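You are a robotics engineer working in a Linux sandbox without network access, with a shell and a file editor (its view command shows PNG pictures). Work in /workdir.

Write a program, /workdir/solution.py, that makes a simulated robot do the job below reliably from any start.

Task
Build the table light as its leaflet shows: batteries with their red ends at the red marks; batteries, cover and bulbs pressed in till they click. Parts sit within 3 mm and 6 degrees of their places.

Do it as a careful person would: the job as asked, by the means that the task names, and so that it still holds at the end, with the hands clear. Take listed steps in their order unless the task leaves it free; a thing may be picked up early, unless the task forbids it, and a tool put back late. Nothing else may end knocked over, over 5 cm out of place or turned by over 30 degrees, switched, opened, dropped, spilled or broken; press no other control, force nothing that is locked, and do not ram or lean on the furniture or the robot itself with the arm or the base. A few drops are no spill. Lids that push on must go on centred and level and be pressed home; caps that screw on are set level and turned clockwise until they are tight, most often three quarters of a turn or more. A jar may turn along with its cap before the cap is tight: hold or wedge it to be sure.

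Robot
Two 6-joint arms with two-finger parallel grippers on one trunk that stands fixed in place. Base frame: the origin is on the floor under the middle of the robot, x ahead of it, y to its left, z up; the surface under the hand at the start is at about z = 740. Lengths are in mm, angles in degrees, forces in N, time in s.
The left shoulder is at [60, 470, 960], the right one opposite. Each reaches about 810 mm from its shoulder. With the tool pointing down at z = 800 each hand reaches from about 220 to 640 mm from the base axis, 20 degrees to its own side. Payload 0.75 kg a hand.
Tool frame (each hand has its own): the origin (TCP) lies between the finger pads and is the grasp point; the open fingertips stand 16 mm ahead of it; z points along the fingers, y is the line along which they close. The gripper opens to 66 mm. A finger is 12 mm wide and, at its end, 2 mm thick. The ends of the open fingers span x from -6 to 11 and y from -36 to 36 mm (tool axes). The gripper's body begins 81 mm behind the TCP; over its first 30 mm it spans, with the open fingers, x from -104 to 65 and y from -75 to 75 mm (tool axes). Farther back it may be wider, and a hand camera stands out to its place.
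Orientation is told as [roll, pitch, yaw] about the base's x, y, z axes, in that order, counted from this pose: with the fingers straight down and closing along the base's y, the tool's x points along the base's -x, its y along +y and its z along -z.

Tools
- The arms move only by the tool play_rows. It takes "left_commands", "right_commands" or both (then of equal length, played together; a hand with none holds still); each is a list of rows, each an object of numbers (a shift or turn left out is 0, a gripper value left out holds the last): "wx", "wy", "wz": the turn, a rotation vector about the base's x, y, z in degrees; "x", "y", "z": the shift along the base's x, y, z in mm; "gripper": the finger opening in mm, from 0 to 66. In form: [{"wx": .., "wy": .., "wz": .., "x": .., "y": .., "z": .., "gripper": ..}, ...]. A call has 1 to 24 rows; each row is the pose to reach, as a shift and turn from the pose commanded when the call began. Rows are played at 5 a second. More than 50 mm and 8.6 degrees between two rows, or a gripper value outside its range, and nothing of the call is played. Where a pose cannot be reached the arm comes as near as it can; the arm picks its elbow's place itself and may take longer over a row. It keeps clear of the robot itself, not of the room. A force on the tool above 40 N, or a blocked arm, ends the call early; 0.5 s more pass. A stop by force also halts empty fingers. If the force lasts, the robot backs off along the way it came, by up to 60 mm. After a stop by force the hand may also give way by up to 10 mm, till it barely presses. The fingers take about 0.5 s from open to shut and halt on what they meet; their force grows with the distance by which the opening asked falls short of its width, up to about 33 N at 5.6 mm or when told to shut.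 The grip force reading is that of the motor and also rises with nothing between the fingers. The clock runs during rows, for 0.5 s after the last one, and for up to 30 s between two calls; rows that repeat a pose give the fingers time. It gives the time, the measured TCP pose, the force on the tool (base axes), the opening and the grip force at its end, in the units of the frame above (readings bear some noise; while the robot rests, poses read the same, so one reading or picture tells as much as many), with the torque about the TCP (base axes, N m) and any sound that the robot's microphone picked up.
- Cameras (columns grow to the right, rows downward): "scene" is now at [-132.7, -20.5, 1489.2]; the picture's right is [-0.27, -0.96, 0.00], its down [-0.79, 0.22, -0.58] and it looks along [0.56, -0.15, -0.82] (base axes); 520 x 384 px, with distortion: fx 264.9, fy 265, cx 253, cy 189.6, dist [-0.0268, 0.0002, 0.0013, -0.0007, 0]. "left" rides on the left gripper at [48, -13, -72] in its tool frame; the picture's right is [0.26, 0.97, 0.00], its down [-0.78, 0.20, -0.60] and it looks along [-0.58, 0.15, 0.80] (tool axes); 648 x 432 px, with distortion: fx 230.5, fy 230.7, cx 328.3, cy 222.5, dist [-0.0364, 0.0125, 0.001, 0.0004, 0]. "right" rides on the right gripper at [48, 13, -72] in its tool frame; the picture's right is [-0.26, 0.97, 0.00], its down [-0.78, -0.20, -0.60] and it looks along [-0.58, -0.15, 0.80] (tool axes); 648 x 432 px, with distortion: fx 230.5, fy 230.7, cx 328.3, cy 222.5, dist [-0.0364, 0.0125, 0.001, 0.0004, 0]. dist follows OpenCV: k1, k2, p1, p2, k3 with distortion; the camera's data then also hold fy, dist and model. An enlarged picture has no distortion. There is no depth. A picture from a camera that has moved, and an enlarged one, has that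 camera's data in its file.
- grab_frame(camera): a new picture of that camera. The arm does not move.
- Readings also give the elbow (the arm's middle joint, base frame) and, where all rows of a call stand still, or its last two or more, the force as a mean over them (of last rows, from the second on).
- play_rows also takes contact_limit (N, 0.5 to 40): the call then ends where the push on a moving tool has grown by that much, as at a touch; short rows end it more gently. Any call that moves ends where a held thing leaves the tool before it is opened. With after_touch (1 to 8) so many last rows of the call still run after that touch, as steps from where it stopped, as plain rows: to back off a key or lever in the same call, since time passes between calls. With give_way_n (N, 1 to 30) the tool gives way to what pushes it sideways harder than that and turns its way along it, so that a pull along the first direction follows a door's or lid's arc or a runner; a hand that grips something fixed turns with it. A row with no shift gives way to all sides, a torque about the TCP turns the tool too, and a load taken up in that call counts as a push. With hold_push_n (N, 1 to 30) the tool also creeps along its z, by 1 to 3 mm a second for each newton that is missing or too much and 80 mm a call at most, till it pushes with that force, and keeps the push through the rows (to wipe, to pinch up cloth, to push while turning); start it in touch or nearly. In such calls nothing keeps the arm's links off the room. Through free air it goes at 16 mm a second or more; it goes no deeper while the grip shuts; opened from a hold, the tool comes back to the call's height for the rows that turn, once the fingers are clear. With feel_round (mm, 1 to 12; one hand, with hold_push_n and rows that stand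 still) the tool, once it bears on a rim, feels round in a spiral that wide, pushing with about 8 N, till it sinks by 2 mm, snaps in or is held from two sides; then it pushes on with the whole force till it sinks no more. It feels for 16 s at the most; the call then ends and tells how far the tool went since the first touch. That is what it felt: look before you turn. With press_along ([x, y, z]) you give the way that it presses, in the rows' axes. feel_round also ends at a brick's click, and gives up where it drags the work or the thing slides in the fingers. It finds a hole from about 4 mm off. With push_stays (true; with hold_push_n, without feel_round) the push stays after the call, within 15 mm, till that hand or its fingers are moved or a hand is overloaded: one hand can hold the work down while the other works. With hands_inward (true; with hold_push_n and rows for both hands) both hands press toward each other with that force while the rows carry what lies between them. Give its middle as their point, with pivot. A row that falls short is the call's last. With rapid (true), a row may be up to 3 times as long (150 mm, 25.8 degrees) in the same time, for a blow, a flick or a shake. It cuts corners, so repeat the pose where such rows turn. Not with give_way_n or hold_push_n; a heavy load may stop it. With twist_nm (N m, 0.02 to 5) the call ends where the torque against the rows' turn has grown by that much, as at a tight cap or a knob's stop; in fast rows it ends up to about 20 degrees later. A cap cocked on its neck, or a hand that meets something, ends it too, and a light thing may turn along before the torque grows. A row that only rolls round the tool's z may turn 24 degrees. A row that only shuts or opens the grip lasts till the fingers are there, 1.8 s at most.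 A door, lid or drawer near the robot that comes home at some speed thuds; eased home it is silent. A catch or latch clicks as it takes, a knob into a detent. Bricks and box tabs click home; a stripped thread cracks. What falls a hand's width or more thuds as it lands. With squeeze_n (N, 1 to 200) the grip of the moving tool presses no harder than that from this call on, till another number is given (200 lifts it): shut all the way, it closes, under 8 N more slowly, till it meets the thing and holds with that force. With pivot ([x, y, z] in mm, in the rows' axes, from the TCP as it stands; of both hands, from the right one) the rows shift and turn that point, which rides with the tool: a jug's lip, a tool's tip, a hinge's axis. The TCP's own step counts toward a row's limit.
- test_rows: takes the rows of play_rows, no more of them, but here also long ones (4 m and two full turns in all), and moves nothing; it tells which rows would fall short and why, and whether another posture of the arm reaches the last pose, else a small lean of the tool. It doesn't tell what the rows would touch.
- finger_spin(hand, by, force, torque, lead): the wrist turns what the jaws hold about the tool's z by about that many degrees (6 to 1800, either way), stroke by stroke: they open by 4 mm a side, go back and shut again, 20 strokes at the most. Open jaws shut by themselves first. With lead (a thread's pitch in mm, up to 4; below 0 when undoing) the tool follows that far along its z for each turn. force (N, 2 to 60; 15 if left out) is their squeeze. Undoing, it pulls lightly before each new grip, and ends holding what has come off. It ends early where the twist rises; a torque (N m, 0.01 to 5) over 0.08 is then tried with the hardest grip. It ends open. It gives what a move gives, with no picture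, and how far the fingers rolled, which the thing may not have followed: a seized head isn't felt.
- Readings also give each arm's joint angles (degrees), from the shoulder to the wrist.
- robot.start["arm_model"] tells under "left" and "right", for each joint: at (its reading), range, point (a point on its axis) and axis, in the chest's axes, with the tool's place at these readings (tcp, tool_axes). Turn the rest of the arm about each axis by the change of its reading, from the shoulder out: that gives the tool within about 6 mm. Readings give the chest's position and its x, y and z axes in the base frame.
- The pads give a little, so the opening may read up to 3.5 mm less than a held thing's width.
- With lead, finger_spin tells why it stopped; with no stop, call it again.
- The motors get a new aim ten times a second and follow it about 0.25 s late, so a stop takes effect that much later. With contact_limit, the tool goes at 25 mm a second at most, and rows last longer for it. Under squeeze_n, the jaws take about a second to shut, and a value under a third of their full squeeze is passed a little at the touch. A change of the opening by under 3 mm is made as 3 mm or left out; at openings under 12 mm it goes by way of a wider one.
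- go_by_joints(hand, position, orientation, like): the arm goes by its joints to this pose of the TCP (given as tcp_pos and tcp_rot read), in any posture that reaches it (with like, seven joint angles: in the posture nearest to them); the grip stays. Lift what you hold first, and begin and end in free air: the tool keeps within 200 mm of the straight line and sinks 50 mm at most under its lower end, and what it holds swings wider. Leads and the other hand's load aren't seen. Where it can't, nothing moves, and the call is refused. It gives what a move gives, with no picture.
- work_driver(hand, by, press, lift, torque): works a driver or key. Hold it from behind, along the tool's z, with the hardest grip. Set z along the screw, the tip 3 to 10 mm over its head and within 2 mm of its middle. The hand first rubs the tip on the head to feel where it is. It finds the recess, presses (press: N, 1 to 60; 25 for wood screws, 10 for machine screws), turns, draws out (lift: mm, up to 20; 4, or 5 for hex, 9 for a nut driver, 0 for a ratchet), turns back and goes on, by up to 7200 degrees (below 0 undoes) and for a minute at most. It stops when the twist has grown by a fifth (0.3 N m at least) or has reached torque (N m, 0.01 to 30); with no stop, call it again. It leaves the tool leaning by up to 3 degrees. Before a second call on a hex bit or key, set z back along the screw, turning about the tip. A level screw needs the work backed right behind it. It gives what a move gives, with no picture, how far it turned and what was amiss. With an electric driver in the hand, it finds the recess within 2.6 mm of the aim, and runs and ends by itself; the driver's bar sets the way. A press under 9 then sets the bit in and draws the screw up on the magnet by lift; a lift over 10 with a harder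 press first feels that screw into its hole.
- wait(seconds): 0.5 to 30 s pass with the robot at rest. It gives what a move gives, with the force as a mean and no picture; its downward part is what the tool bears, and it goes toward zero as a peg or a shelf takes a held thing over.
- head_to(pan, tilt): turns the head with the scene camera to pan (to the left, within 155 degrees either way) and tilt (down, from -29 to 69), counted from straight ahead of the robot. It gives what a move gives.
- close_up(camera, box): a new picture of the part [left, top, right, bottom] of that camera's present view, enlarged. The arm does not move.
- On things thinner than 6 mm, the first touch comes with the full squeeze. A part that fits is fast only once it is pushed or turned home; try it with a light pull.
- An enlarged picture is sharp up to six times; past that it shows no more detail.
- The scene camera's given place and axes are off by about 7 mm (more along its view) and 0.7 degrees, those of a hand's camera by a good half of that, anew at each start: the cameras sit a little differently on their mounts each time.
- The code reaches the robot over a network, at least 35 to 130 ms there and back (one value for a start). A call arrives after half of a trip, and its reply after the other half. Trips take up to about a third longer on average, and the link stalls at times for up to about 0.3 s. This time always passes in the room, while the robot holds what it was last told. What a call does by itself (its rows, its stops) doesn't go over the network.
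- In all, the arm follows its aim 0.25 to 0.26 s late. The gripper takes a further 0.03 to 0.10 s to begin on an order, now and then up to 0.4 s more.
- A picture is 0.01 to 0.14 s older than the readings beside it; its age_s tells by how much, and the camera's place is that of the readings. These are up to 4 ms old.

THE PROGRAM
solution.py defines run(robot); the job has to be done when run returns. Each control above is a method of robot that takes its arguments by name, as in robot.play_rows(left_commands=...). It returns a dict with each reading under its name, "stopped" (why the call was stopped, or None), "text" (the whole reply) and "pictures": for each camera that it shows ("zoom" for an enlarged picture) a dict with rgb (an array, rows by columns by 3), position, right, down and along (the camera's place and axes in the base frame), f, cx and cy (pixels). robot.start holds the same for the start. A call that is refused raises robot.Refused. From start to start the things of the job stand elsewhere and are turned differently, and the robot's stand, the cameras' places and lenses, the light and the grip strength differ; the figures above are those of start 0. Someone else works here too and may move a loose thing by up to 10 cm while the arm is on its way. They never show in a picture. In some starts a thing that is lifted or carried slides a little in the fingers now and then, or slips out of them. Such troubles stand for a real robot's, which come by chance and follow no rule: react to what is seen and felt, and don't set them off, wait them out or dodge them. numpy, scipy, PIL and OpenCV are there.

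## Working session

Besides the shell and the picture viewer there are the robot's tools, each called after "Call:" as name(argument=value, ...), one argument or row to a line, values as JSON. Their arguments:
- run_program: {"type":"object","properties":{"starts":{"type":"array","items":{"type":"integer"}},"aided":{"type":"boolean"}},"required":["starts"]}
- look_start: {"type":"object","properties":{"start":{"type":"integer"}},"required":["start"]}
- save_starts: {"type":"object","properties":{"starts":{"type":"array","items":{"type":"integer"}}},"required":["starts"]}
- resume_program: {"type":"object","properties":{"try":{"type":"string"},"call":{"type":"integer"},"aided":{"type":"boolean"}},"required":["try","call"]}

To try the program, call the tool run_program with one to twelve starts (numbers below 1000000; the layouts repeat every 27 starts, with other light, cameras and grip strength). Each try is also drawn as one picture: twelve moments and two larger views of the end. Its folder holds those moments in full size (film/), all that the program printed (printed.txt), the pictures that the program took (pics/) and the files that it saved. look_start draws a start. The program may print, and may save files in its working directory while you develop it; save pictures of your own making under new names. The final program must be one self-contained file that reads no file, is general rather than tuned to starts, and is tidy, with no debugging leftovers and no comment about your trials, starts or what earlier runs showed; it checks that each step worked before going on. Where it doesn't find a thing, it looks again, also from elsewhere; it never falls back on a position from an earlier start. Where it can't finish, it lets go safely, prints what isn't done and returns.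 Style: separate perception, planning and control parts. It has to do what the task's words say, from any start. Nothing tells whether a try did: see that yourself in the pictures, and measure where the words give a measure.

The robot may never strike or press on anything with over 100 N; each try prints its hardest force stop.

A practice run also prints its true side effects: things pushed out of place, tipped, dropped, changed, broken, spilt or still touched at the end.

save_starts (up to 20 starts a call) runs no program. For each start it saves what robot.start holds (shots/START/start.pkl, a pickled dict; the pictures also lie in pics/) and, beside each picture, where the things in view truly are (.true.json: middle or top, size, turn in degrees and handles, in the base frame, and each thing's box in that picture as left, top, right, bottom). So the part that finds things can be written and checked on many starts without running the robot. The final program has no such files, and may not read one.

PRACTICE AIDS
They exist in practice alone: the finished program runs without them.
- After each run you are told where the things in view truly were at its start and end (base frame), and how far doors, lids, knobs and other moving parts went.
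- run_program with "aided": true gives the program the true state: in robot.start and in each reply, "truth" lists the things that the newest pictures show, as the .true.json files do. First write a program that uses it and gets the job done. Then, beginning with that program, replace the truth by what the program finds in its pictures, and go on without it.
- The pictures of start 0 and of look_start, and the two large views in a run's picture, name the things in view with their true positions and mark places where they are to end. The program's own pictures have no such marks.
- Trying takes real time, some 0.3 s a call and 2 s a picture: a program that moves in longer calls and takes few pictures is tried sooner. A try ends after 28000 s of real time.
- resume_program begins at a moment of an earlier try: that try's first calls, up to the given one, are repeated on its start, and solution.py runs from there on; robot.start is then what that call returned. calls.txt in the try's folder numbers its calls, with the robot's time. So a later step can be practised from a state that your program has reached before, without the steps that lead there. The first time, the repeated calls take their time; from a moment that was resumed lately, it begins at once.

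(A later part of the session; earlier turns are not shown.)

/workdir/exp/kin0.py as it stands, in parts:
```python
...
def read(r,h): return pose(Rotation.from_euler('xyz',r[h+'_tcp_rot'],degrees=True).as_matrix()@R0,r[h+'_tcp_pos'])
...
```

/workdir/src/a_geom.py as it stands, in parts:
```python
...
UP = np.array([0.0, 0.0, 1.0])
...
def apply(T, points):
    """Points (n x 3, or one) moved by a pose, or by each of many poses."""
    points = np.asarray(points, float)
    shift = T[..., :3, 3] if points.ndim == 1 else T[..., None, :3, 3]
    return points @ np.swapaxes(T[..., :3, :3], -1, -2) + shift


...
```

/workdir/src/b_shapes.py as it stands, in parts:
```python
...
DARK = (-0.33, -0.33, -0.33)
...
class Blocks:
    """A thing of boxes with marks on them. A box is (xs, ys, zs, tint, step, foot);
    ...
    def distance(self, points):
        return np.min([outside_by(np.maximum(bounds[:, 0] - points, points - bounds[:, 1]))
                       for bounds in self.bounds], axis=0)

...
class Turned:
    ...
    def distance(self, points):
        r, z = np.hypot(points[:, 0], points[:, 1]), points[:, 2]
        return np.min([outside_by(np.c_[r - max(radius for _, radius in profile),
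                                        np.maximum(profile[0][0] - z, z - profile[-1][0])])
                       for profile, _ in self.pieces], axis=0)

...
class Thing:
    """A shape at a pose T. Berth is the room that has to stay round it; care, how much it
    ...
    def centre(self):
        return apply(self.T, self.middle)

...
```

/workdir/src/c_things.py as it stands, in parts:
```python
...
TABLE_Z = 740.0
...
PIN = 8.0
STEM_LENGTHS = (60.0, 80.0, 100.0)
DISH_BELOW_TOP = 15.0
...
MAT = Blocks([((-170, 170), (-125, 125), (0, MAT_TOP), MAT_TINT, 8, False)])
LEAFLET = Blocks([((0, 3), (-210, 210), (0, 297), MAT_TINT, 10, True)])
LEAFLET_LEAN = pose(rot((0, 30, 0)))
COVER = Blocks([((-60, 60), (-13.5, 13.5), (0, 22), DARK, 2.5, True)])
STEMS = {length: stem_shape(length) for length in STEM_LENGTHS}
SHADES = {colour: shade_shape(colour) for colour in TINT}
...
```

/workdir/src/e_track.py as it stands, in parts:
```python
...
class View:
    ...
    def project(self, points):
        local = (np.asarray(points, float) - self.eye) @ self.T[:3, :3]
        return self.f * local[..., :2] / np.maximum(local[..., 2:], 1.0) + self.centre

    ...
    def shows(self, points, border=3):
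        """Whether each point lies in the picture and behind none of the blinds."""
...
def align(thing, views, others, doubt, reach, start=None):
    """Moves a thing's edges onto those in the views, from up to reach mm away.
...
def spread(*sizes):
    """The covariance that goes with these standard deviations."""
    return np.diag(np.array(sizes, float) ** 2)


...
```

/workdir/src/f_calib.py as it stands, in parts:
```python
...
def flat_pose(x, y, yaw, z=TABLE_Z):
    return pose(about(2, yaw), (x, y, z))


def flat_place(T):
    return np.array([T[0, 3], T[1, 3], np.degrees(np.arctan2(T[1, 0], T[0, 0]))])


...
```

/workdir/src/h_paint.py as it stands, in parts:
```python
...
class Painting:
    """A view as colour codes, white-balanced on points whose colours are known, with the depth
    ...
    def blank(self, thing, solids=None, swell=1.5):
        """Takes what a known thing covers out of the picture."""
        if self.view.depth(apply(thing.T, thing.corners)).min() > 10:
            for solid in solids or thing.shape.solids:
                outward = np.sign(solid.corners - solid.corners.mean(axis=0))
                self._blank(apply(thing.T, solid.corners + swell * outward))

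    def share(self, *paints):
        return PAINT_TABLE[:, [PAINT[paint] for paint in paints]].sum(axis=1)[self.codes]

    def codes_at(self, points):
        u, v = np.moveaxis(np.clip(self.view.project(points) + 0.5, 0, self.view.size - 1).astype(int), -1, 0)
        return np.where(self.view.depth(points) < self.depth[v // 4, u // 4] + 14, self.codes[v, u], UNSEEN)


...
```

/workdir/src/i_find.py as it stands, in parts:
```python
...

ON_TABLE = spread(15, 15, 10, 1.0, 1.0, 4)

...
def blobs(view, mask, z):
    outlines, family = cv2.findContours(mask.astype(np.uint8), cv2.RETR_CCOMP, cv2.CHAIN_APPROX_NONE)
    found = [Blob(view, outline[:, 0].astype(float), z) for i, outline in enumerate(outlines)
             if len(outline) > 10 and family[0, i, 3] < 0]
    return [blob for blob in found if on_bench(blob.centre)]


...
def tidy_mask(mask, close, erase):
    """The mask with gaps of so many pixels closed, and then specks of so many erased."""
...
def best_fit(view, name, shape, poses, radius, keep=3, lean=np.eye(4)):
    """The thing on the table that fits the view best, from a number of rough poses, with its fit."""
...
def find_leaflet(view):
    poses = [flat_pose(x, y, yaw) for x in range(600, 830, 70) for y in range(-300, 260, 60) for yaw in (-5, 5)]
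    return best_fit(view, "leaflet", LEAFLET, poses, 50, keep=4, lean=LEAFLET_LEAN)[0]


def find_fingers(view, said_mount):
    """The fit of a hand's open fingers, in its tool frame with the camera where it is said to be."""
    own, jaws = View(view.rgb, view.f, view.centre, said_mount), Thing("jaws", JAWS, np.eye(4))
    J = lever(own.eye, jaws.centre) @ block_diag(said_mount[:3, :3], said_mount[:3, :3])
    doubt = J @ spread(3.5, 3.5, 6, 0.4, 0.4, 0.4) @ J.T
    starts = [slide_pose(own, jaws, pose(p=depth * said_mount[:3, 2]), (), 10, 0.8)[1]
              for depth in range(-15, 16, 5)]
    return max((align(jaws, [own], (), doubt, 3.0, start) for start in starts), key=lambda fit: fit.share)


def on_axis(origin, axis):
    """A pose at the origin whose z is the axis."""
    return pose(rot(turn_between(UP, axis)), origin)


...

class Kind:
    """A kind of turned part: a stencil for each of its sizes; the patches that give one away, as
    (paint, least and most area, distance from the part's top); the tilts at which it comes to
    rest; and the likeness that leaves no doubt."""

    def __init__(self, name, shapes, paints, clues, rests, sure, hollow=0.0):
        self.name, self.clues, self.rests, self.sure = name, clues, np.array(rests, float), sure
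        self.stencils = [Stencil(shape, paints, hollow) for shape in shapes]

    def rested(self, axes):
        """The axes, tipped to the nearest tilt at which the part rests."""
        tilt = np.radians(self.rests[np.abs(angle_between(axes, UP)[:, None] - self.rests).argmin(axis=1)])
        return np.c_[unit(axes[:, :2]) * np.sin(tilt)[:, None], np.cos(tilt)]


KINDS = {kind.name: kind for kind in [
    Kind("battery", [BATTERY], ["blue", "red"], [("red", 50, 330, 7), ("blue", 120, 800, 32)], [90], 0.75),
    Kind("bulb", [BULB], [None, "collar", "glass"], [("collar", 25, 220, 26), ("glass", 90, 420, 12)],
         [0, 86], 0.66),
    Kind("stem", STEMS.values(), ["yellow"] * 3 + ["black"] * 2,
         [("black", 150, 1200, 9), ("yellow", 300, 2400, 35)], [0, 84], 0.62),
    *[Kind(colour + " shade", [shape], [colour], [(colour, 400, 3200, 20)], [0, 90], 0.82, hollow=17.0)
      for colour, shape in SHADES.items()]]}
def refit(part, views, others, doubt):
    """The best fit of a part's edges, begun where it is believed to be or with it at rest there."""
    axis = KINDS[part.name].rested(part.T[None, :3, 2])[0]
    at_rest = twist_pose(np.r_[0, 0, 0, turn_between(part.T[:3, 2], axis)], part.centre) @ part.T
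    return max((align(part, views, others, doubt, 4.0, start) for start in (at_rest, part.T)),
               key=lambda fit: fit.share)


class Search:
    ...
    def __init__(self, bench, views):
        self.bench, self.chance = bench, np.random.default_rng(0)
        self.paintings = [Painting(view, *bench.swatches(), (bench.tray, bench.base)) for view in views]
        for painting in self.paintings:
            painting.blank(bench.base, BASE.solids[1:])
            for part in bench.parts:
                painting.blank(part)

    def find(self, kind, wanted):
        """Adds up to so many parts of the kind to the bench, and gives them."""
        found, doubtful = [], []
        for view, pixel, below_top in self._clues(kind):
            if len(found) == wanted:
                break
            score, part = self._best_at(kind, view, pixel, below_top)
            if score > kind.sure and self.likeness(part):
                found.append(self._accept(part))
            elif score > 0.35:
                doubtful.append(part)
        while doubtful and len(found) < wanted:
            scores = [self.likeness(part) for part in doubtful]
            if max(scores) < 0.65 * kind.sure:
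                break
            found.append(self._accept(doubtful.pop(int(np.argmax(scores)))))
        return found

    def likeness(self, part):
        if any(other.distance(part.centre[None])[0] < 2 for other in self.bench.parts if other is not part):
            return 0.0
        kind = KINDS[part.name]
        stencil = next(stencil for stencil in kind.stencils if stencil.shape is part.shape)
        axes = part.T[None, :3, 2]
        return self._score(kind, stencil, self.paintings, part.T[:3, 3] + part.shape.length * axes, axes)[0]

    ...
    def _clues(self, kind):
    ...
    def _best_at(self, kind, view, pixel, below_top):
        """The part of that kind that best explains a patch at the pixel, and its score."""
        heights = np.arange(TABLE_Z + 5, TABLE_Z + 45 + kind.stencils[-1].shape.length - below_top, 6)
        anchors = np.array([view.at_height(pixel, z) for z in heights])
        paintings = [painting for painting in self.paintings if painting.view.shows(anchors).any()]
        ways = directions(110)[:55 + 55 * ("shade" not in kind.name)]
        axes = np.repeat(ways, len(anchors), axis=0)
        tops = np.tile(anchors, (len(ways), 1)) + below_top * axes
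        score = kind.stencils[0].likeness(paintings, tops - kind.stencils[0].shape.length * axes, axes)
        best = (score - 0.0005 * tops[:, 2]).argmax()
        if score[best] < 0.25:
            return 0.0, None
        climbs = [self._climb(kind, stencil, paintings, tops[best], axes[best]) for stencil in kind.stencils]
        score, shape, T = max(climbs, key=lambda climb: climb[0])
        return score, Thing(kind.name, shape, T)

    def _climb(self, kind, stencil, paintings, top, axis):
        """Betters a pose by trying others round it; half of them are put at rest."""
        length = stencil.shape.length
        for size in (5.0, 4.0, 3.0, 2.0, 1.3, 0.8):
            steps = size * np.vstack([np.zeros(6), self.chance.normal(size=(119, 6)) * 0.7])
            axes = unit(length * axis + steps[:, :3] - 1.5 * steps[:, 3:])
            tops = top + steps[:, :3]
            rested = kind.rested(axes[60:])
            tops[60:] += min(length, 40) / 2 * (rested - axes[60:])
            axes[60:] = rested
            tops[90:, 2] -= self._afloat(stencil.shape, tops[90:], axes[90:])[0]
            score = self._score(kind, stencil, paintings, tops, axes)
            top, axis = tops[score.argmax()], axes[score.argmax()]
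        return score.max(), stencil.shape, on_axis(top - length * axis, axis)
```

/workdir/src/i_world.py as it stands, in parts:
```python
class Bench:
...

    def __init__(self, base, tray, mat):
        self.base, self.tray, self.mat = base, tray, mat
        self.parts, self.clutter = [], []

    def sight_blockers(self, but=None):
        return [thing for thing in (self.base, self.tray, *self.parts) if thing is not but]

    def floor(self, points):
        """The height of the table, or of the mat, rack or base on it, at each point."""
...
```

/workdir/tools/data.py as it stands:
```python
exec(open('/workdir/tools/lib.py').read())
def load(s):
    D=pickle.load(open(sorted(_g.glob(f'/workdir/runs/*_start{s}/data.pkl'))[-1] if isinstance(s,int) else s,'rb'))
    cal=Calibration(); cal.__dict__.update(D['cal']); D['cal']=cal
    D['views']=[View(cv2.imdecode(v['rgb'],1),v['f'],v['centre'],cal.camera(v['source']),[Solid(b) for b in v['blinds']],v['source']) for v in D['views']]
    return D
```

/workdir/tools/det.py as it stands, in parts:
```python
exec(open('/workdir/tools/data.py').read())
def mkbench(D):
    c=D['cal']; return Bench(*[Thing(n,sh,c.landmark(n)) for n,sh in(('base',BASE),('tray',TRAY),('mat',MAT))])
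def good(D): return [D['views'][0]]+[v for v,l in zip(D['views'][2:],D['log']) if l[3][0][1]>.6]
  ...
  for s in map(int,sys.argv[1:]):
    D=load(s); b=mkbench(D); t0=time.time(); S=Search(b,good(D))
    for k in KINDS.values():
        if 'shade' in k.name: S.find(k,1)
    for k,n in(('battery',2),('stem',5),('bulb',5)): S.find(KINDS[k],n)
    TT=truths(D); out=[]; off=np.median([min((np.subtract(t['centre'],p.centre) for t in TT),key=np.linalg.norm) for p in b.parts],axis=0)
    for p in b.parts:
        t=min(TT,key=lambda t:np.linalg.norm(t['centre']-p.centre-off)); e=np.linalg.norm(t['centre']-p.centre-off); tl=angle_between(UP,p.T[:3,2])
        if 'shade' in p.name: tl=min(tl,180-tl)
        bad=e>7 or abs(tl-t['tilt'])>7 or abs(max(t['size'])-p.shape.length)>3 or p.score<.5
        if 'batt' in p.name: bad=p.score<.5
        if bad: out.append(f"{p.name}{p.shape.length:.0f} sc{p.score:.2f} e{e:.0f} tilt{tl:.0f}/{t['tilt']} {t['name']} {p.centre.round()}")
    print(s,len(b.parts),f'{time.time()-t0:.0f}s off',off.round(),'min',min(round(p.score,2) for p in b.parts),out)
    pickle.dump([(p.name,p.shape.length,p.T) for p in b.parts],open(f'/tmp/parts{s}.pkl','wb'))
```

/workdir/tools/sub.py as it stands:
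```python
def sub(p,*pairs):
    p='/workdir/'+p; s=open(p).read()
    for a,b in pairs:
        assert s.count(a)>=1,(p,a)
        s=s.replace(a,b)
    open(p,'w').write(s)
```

View /workdir/v/b.png

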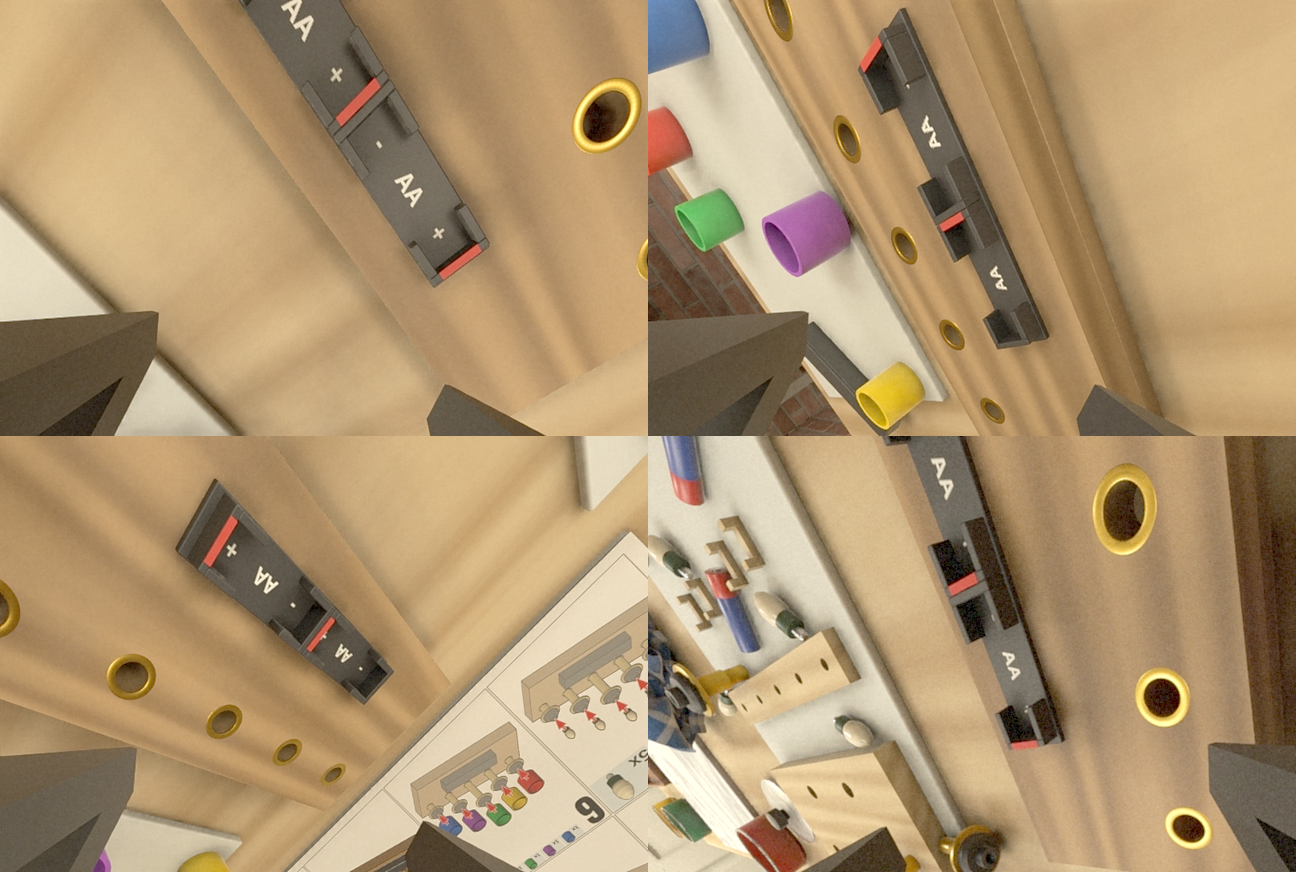

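```bash
cd /workdir && python3 - <<'E'
exec(open('tools/sub.py').read())
sub('src/c_things.py',("COVER = Blocks([((-60, 60), (-13.5, 13.5), (0, 22), DARK, 2.5, True)])","COVER = Blocks([((-63.5, 63.5), (-14.5, 14.5), (0, 21.2), DARK, 2.0, True)])"))
sub('src/i_find.py',('''def find_fingers(''','''def read_leaflet(view, leaflet):
    """The shades' colours and the stems' lengths along the base's x, from the leaflet's picture of
    the finished light; None if that does not show."""
    across, up = np.meshgrid(np.arange(0, -105, -0.5), np.arange(10, 135, 0.5))
    points = apply(leaflet.T, np.stack([0 * up, across, up], axis=-1).reshape(-1, 3))
    paper = points[::97]
    painting = Painting(view, paper, np.full(paper.shape, 0.9), [leaflet])
    likely, found = PAINT_TABLE[painting.codes_at(points)].reshape(*up.shape, -1), []
    for colour in SHADES:
        count, _, sizes, middles = cv2.connectedComponentsWithStats(
            tidy_mask(likely[..., PAINT[colour]] > 0.5, 5, 9))
        if count < 2:
            return None
        found.append((*middles[1 + sizes[1:, cv2.CC_STAT_AREA].argmax()] / 2, colour))
    along, height, colours = zip(*sorted(found))
    if np.abs(np.diff(along) / np.mean(np.diff(along)) - 1).max() > 0.35:
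        return None
    ranks = np.argsort(np.argsort(np.array(height) + ROW_SLOPE * np.array(along)))
    read_leaflet.d=along,height
    return colours, [KIT_STEMS[rank] for rank in ranks]


def find_fingers('''),('''    def likeness(self, part):''','''    def find_cover(self):
        views, fits = [painting.view for painting in self.paintings], []
        for painting in self.paintings:
            for blob in blobs(painting.view, tidy_mask(painting.share("black", "collar") > 0.5, 7, 7), TABLE_Z + 20):
                if 95 < blob.length < 170 and 22 < blob.width < 70 and not any(fit.share > 0.75 for fit in fits):
                    cover = Thing("cover", COVER, flat_pose(*blob.centre[:2], blob.yaw, self.bench.floor(blob.centre)))
                    fits.append(align(cover, views, self.bench.sight_blockers(), spread(8, 8, 4, 3, 3, 6), 9.0))
        fit = max(fits, key=lambda fit: fit.share * min(fit.count, 100), default=None)
        if fit is None or fit.share < 0.5:
            return []
        return [self._keep(Thing("cover", COVER, fit.T))]

    def find_clutter(self):
        """Adds a heap for each big thing on the bench that the first view shows and the kit lacks."""
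        painting, bench = self.paintings[0], self.bench
        foreign = painting.share("mat", "black", "red", "green", "purple", "blue") > 0.5
        foreign = foreign.astype(np.uint8)
        for thing in (bench.tray, bench.mat):
            outline = painting.view.project(apply(thing.T, thing.shape.solids[0].corners * [1.02, 1.03, 1]))
            cv2.fillConvexPoly(foreign, cv2.convexHull(outline.astype(np.int32)), 0)
        x, y = bench.tray.centre[:2]
        zone = [(x + dx, side, TABLE_Z) for dx in (-150, 230) for side in (bench.mat.centre[1], y + 410)]
        foreign &= cv2.fillConvexPoly(0 * foreign, cv2.convexHull(painting.view.project(zone).astype(np.int32)), 1)
        for blob in blobs(painting.view, tidy_mask(foreign, 9, 21), TABLE_Z + 15):
            if blob.area > 3800:
                bench.clutter.append(heap(blob))

    def likeness(self, part):'''),('''        for painting in self.paintings:
            painting.blank(part)
        self.bench.parts.append(part)''','''        return self._keep(part)

    def _keep(self, part):
        for painting in self.paintings:
            painting.blank(part)
        self.bench.parts.append(part)'''),('''            for part in bench.parts:
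                painting.blank(part)
''','''            for part in bench.parts:
                painting.blank(part)
            painting.blank(bench.leaflet, swell=-8.0)
'''),('''        if any(other.distance(part.centre[None])[0] < 2 for other in self.bench.parts if other is not part):''',
'''        if any(other.distance(part.centre[None])[0] < 2 for other in self.bench.parts + self.bench.clutter):'''),
('''class Kind:''','''def heap(blob):
    """A stand-in for an unknown thing, as wide as its patch and narrowing upward."""
    half, height = np.array([blob.length, blob.width]) / 2, min(0.45 * blob.width, 80)
    steps = [((-k * half[0], k * half[0]), (-k * half[1], k * half[1]), (0, h * height))
             for k, h in ((0.8, 0.35), (0.6, 1.0))]
    return Thing("clutter", Blocks([], plain=steps), flat_pose(*blob.centre[:2], blob.yaw), berth=-6.0)


class Kind:'''),("return best_fit(view, \"leaflet\", LEAFLET, poses, 50, keep=4, lean=LEAFLET_LEAN)[0]","return best_fit(view, \"leaflet\", LEAFLET, poses, 50, keep=4, lean=LEAFLET_LEAN)"),
("ON_TABLE = ","ROW_SLOPE = 0.2  # how the row of lights sinks toward the right in the leaflet's drawing\nON_TABLE = "))
sub('src/c_things.py',("STEM_LENGTHS = (60.0, 80.0, 100.0)","KIT_STEMS = (60.0, 60.0, 80.0, 80.0, 100.0)"),("for length in STEM_LENGTHS","for length in sorted(set(KIT_STEMS))"))
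sub('src/i_world.py',("base, tray, mat):\n        self.base, self.tray, self.mat = base, tray, mat","base, tray, mat, leaflet):\n        self.base, self.tray, self.mat, self.leaflet = base, tray, mat, leaflet"))
sub('tools/det.py',("('mat',MAT))])","('mat',MAT))],leaf(D))"),("def mkbench","def leaf(D):\n    t,f=find_leaflet(D['views'][1]); D['lshare']=f.share; return t\ndef mkbench"),
("    for k in KINDS.values():","    print('  ',round(D['lshare'],2),flat_place(b.leaflet.T).round(),''.join(str(x)[0] for y in read_leaflet(D['views'][1],b.leaflet) or ['--'] for x in y),np.round(np.polyfit(*read_leaflet.d,1)[0],2),end=' '); [setattr(c,'score',1) for c in S.find_cover()]; S.find_clutter(); print([(*c.centre[:2].round().tolist(),*c.shape.bounds[0,:2,1].round().tolist()) for c in b.clutter])\n    for k in KINDS.values():"),
("    for p in b.parts:\n        t=","    for p in b.parts[1:]:\n        t="),("pickle.dump([(p.name,p.shape.length,p.T) for p in b.parts]","pickle.dump([(p.name,getattr(p.shape,'length',0),p.T) for p in b.parts]"),("    pickle.dump(","    pickle.dump(b,open(f'/tmp/bench{s}.pkl','wb')); pickle.dump("),("e>7 or","e>9 or"))
E
(python3 tools/det.py 0 5 7 2 4 6 8 > /tmp/o1 2>&1 &  python3 tools/det.py 1 3 13 9 10 11 >/tmp/o2 2>&1; wait; cat /tmp/o1 /tmp/o2)
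```

```text
   0.76 [ 713. -186.    1.] rygpb68186 -0.22 [(370.0, 300.0, 35.0, 33.0), (464.0, 455.0, 136.0, 45.0), (567.0, 350.0, 65.0, 42.0)]
0 18 7s off [ 2. -1.  0.] min 0.6 ['bulb39 sc0.77 e2 tilt106/116 push-in bulb [274. 106. 751.]']
   0.96 [620. -93.  -2.] rygpb68186 -0.2 [(331.0, 440.0, 35.0, 34.0), (375.0, 598.0, 54.0, 23.0), (514.0, 501.0, 69.0, 45.0)]
5 18 9s off [-5.  5. -0.] min 0.58 []
   1.0 [618.  80.   6.] rygpb68186 -0.2 [(313.0, 447.0, 35.0, 35.0), (377.0, 608.0, 64.0, 19.0), (508.0, 509.0, 65.0, 45.0)]
7 18 10s off [ 6. -4. -0.] min 0.57 ['stem80 sc0.66 e26 tilt84/39 tall stem [607. 283. 759.]', 'bulb39 sc0.61 e29 tilt10/39 tall stem [608. 270. 759.]']
   0.85 [695. 166.   2.] rygpb68186 -0.18 [(375.0, 487.0, 41.0, 34.0), (582.0, 549.0, 65.0, 47.0)]
2 18 13s off [-5.  4.  1.] min 0.53 []
   0.81 [654.  21.  -5.] rygpb68186 -0.17 [(329.0, 447.0, 35.0, 34.0), (379.0, 611.0, 65.0, 25.0), (523.0, 508.0, 65.0, 45.0)]
4 18 9s off [-7. -3. -0.] min 0.52 ['stem60 sc0.52 e10 tilt14/0 medium stem [261. 197. 798.]']
   1.0 [611.  77.   1.] rygpb68186 -0.2 [(325.0, 494.0, 35.0, 35.0), (522.0, 542.0, 66.0, 38.0)]
6 17 15s off [0. 0. 0.] min 0.54 ['red shade40 sc0.64 e267 tilt90/0 short stem [274. 576. 760.]']
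   1.0 [642. -25.  -4.] rygpb68186 -0.19 [(325.0, 490.0, 41.0, 34.0), (530.0, 550.0, 65.0, 46.0)]
8 18 12s off [-4.  4.  0.] min 0.57 []
   1.0 [ 641. -100.    4.] rygpb68186 -0.2 [(320.0, 396.0, 35.0, 33.0), (414.0, 555.0, 136.0, 42.0), (516.0, 451.0, 65.0, 44.0)]
1 18 16s off [ 4.  0. -0.] min 0.55 []
   0.7 [757.  -6.   3.] rygpb68186 -0.2 [(417.0, 500.0, 39.0, 34.0), (619.0, 562.0, 66.0, 47.0)]
3 18 10s off [ 2. -4. -0.] min 0.55 []
   1.0 [688. -63.  -9.] rygpb68186 -0.2 [(379.0, 493.0, 35.0, 33.0), (578.0, 551.0, 65.0, 47.0)]
13 18 10s off [-3.  3.  0.] min 0.5 ['battery50 sc0.50 e132 tilt136/86 push-in bulb [633. 544. 766.]', 'stem60 sc0.52 e207 tilt70/0 short stem [371. 624. 754.]']
   1.0 [613. 113.  -6.] rygpb68186 -0.19 [(321.0, 444.0, 35.0, 35.0), (360.0, 608.0, 77.0, 30.0), (516.0, 504.0, 65.0, 45.0)]
9 18 11s off [ 3. -0. -1.] min 0.56 []
   0.78 [ 664. -126.   -1.] rygpb68186 -0.22 [(327.0, 346.0, 35.0, 34.0), (421.0, 504.0, 136.0, 44.0), (519.0, 403.0, 65.0, 42.0)]
10 18 10s off [-4.  1. -0.] min 0.54 []
   0.79 [697.  26.   6.] rygpb68186 -0.23 [(370.0, 496.0, 35.0, 35.0), (564.0, 554.0, 67.0, 44.0)]
11 18 13s off [ 3. -2. -0.] min 0.49 ['stem100 sc0.49 e3 tilt1/0 tall stem [285. 379. 796.]']
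```

```bash
cd /workdir && python3 - <<'E'
exec(open('tools/sub.py').read())
s=open('src/i_find.py').read()
a=s.index('    def find(self, kind, wanted):'); b=s.index('    def find_cover'); c=s.index('    def likeness(self, part):'); d=s.index('    def _keep(')
s=s[:a]+'''    def find(self, kind, wanted):
        """Adds up to so many parts of the kind to the bench, and gives them."""
        found, doubtful = [], []
        for view, pixel, below_top in self._clues(kind):
            if len(found) == wanted:
                break
            part = self._best_at(kind, view, pixel, below_top)
            if part is not None and self._is_new(part):
                (found if part.credit > SURE else doubtful).append(part)
                if part.credit > SURE:
                    self._keep(part)
        for part in sorted(doubtful, key=lambda part: -part.credit):
            if len(found) < wanted and part.credit > LIKELY and self._is_new(part):
                found.append(self._keep(part))
        self.rejected = [part for part in doubtful if self._is_new(part)]
        return found

'''+s[b:c]+'''    def _is_new(self, part):
        """Whether the part takes room that no known thing takes."""
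        axis = apply(part.T, np.linspace(0.2, 0.8, 5)[:, None] * part.shape.length * UP)
        return all(other.distance(axis).min() > 2 for other in self.bench.parts)

'''+s[d:]
open('src/i_find.py','w').write(s)
sub('src/i_find.py',("            painting.blank(bench.leaflet, swell=-8.0)\n",""),("(bench.tray, bench.base)) for view in views]","scenery) for view in views]"),
("        self.paintings = [Painting","        scenery = (bench.tray, bench.base, bench.leaflet)\n        self.paintings = [Painting"),
('''that best explains a patch at the pixel, and its score."""''','''that best explains a patch at the pixel, with the credit that its
        colours and its edges give it."""'''),("            return 0.0, None\n","            return None\n"),
('''        score, shape, T = max(climbs, key=lambda climb: climb[0])
        return score, Thing(kind.name, shape, T)
''','''        parts, least = [], max(0.3, 0.9 * max(score for score, _ in climbs))
        for score, part in climbs:
            views = [painting.view for painting in paintings if painting.view.shows(part.centre).any()]
            if score > least and views:
                fit = refit(part, views, self.bench.sight_blockers(), spread(3, 3, 3, 7, 7, 7))
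                part.T, part.credit = fit.T, score / kind.usual * fit.share
                part.dbg=(round(score/kind.usual,2),round(fit.share,2))
                parts.append(part)
        return max(parts, key=lambda part: part.credit, default=None)
'''),("return score.max(), stencil.shape, on_axis(top - length * axis, axis)","return score.max(), Thing(kind.name, stencil.shape, on_axis(top - length * axis, axis))"),
("rests, sure,","rests, usual,"),("self.rests, self.sure = name, clues, np.array(rests, float), sure","self.rests, self.usual = name, clues, np.array(rests, float), usual"),("the likeness that leaves no doubt","the likeness that it usually has"),
("[90], 0.75)","[90], 0.85)"),("[0, 86], 0.66)","[0, 86], 0.75)"),("[0, 84], 0.62)","[0, 84], 0.65)"),("[0, 90], 0.82,","[0, 90], 0.8,"),("ON_TABLE = ","SURE, LIKELY = 0.7, 0.35\nON_TABLE = "),
("        foreign &= cv2","        cv2.fillConvexPoly(foreign, cv2.convexHull(\n            painting.view.project(apply(bench.leaflet.T, bench.leaflet.corners)).astype(np.int32)), 0)\n        foreign &= cv2"))
s=open('tools/det.py').read()
s=s.replace("print('  ',round","0 and print('  ',round").replace("; print([(*c","; 0 and print([(*c").replace("'score'","'credit'").replace("p.score<.5","p.score<.6").replace("p.score","p.credit").replace("sc{p.credit:.2f}","{p.dbg}")
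s=s.replace("S.find(k,1)","S.find(k,1); rej+=S.rejected").replace("S.find(KINDS[k],n)","S.find(KINDS[k],n); rej+=S.rejected").replace("t0=time.time();","t0=time.time(); rej=[];").replace("for p in b.parts),out)","for p in b.parts),out,'REJ',[(p.name,p.dbg) for p in rej if p.credit>.3])")
open('tools/det.py','w').write(s)
E
(python3 tools/det.py 0 5 7 2 4 6 8 > /tmp/o1 2>&1 &  python3 tools/det.py 1 3 13 9 10 11 >/tmp/o2 2>&1; wait; cat /tmp/o1 /tmp/o2 | sed 's/np.float64//g')
```

```text
0 18 18s off [ 2. -1.  0.] min 0.67 [] REJ [('stem', ((0.48), 0.82)), ('stem', ((0.55), 0.72))]
5 18 8s off [-5.  5. -0.] min 0.64 [] REJ []
7 18 18s off [ 9. -4. -0.] min 0.51 ['bulb39 ((0.59), 0.86) e44 tilt87/86 push-in bulb [338. 362. 747.]'] REJ [('bulb', ((0.6), 0.54)), ('bulb', ((0.64), 0.55)), ('bulb', ((0.65), 0.58))]
2 18 22s off [-5.  4.  1.] min 0.46 ['battery50 ((0.7), 0.66) e374 tilt99/0 short stem [597. 800. 747.]'] REJ [('battery', ((0.62), 0.63)), ('battery', ((0.61), 0.63)), ('battery', ((0.62), 0.63)), ('battery', ((0.62), 0.62)), ('battery', ((0.62), 0.63)), ('battery', ((0.61), 0.63)), ('battery', ((0.62), 0.63)), ('battery', ((0.73), 0.5)), ('stem', ((0.52), 0.65))]
4 18 23s off [-7. -3.  0.] min 0.69 [] REJ [('yellow shade', ((0.59), 0.57)), ('stem', ((0.71), 0.45))]
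6 17 14s off [0. 0. 0.] min 0.6 ['red shade40 ((0.77), 0.78) e1 tilt1/0 red shade [ 429. -298.  767.]', 'bulb39 ((0.87), 0.69) e2 tilt113/116 push-in bulb [242. 178. 752.]'] REJ [('battery', ((0.5), 0.68)), ('bulb', ((0.62), 0.67))]
8 18 18s off [-4.  4.  0.] min 0.68 [] REJ [('stem', ((0.48), 0.97)), ('stem', ((0.51), 0.79)), ('stem', ((0.47), 0.79)), ('stem', ((0.54), 0.7)), ('stem', ((0.53), 0.62))]
1 18 33s off [ 4.  0. -0.] min 0.57 ['yellow shade40 ((0.77), 0.74) e1 tilt1/0 yellow shade [ 398. -321.  769.]', 'bulb39 ((0.84), 0.71) e1 tilt86/86 push-in bulb [358.  93. 755.]'] REJ [('bulb', ((0.42), 0.86))]
3 18 21s off [ 2. -4. -0.] min 0.54 ['stem60 ((0.83), 0.66) e1 tilt83/82 short stem [419. 156. 758.]', 'bulb39 ((0.89), 0.67) e1 tilt82/86 push-in bulb [510. 223. 755.]'] REJ [('stem', ((0.8), 0.57))]
13 17 17s off [-3.  3.  0.] min 0.46 ['purple shade40 ((1.1), 0.54) e6 tilt1/0 purple shade [ 570. -245.  768.]', 'stem80 ((0.72), 0.64) e1 tilt86/85 medium stem [396. 163. 757.]'] REJ [('yellow shade', ((0.54), 0.78)), ('stem', ((0.8), 0.43)), ('stem', ((0.54), 0.63)), ('stem', ((0.46), 0.92))]
9 18 12s off [ 3. -0. -1.] min 0.53 ['battery50 ((0.81), 0.66) e79 tilt92/86 push-in bulb [456. 331. 756.]'] REJ []
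10 18 8s off [-4.  1. -0.] min 0.46 ['yellow shade40 ((0.75), 0.8) e2 tilt0/0 yellow shade [ 345. -369.  769.]', 'bulb39 ((0.51), 0.9) e55 tilt86/0 short stem [372. 143. 748.]'] REJ [('yellow shade', ((0.48), 0.7)), ('yellow shade', ((0.68), 0.74)), ('bulb', ((0.72), 0.52)), ('bulb', ((0.72), 0.51)), ('bulb', ((0.72), 0.52)), ('bulb', ((0.72), 0.52))]
11 18 17s off [ 3. -2. -0.] min 0.6 [] REJ [('stem', ((0.51), 0.7))]
```

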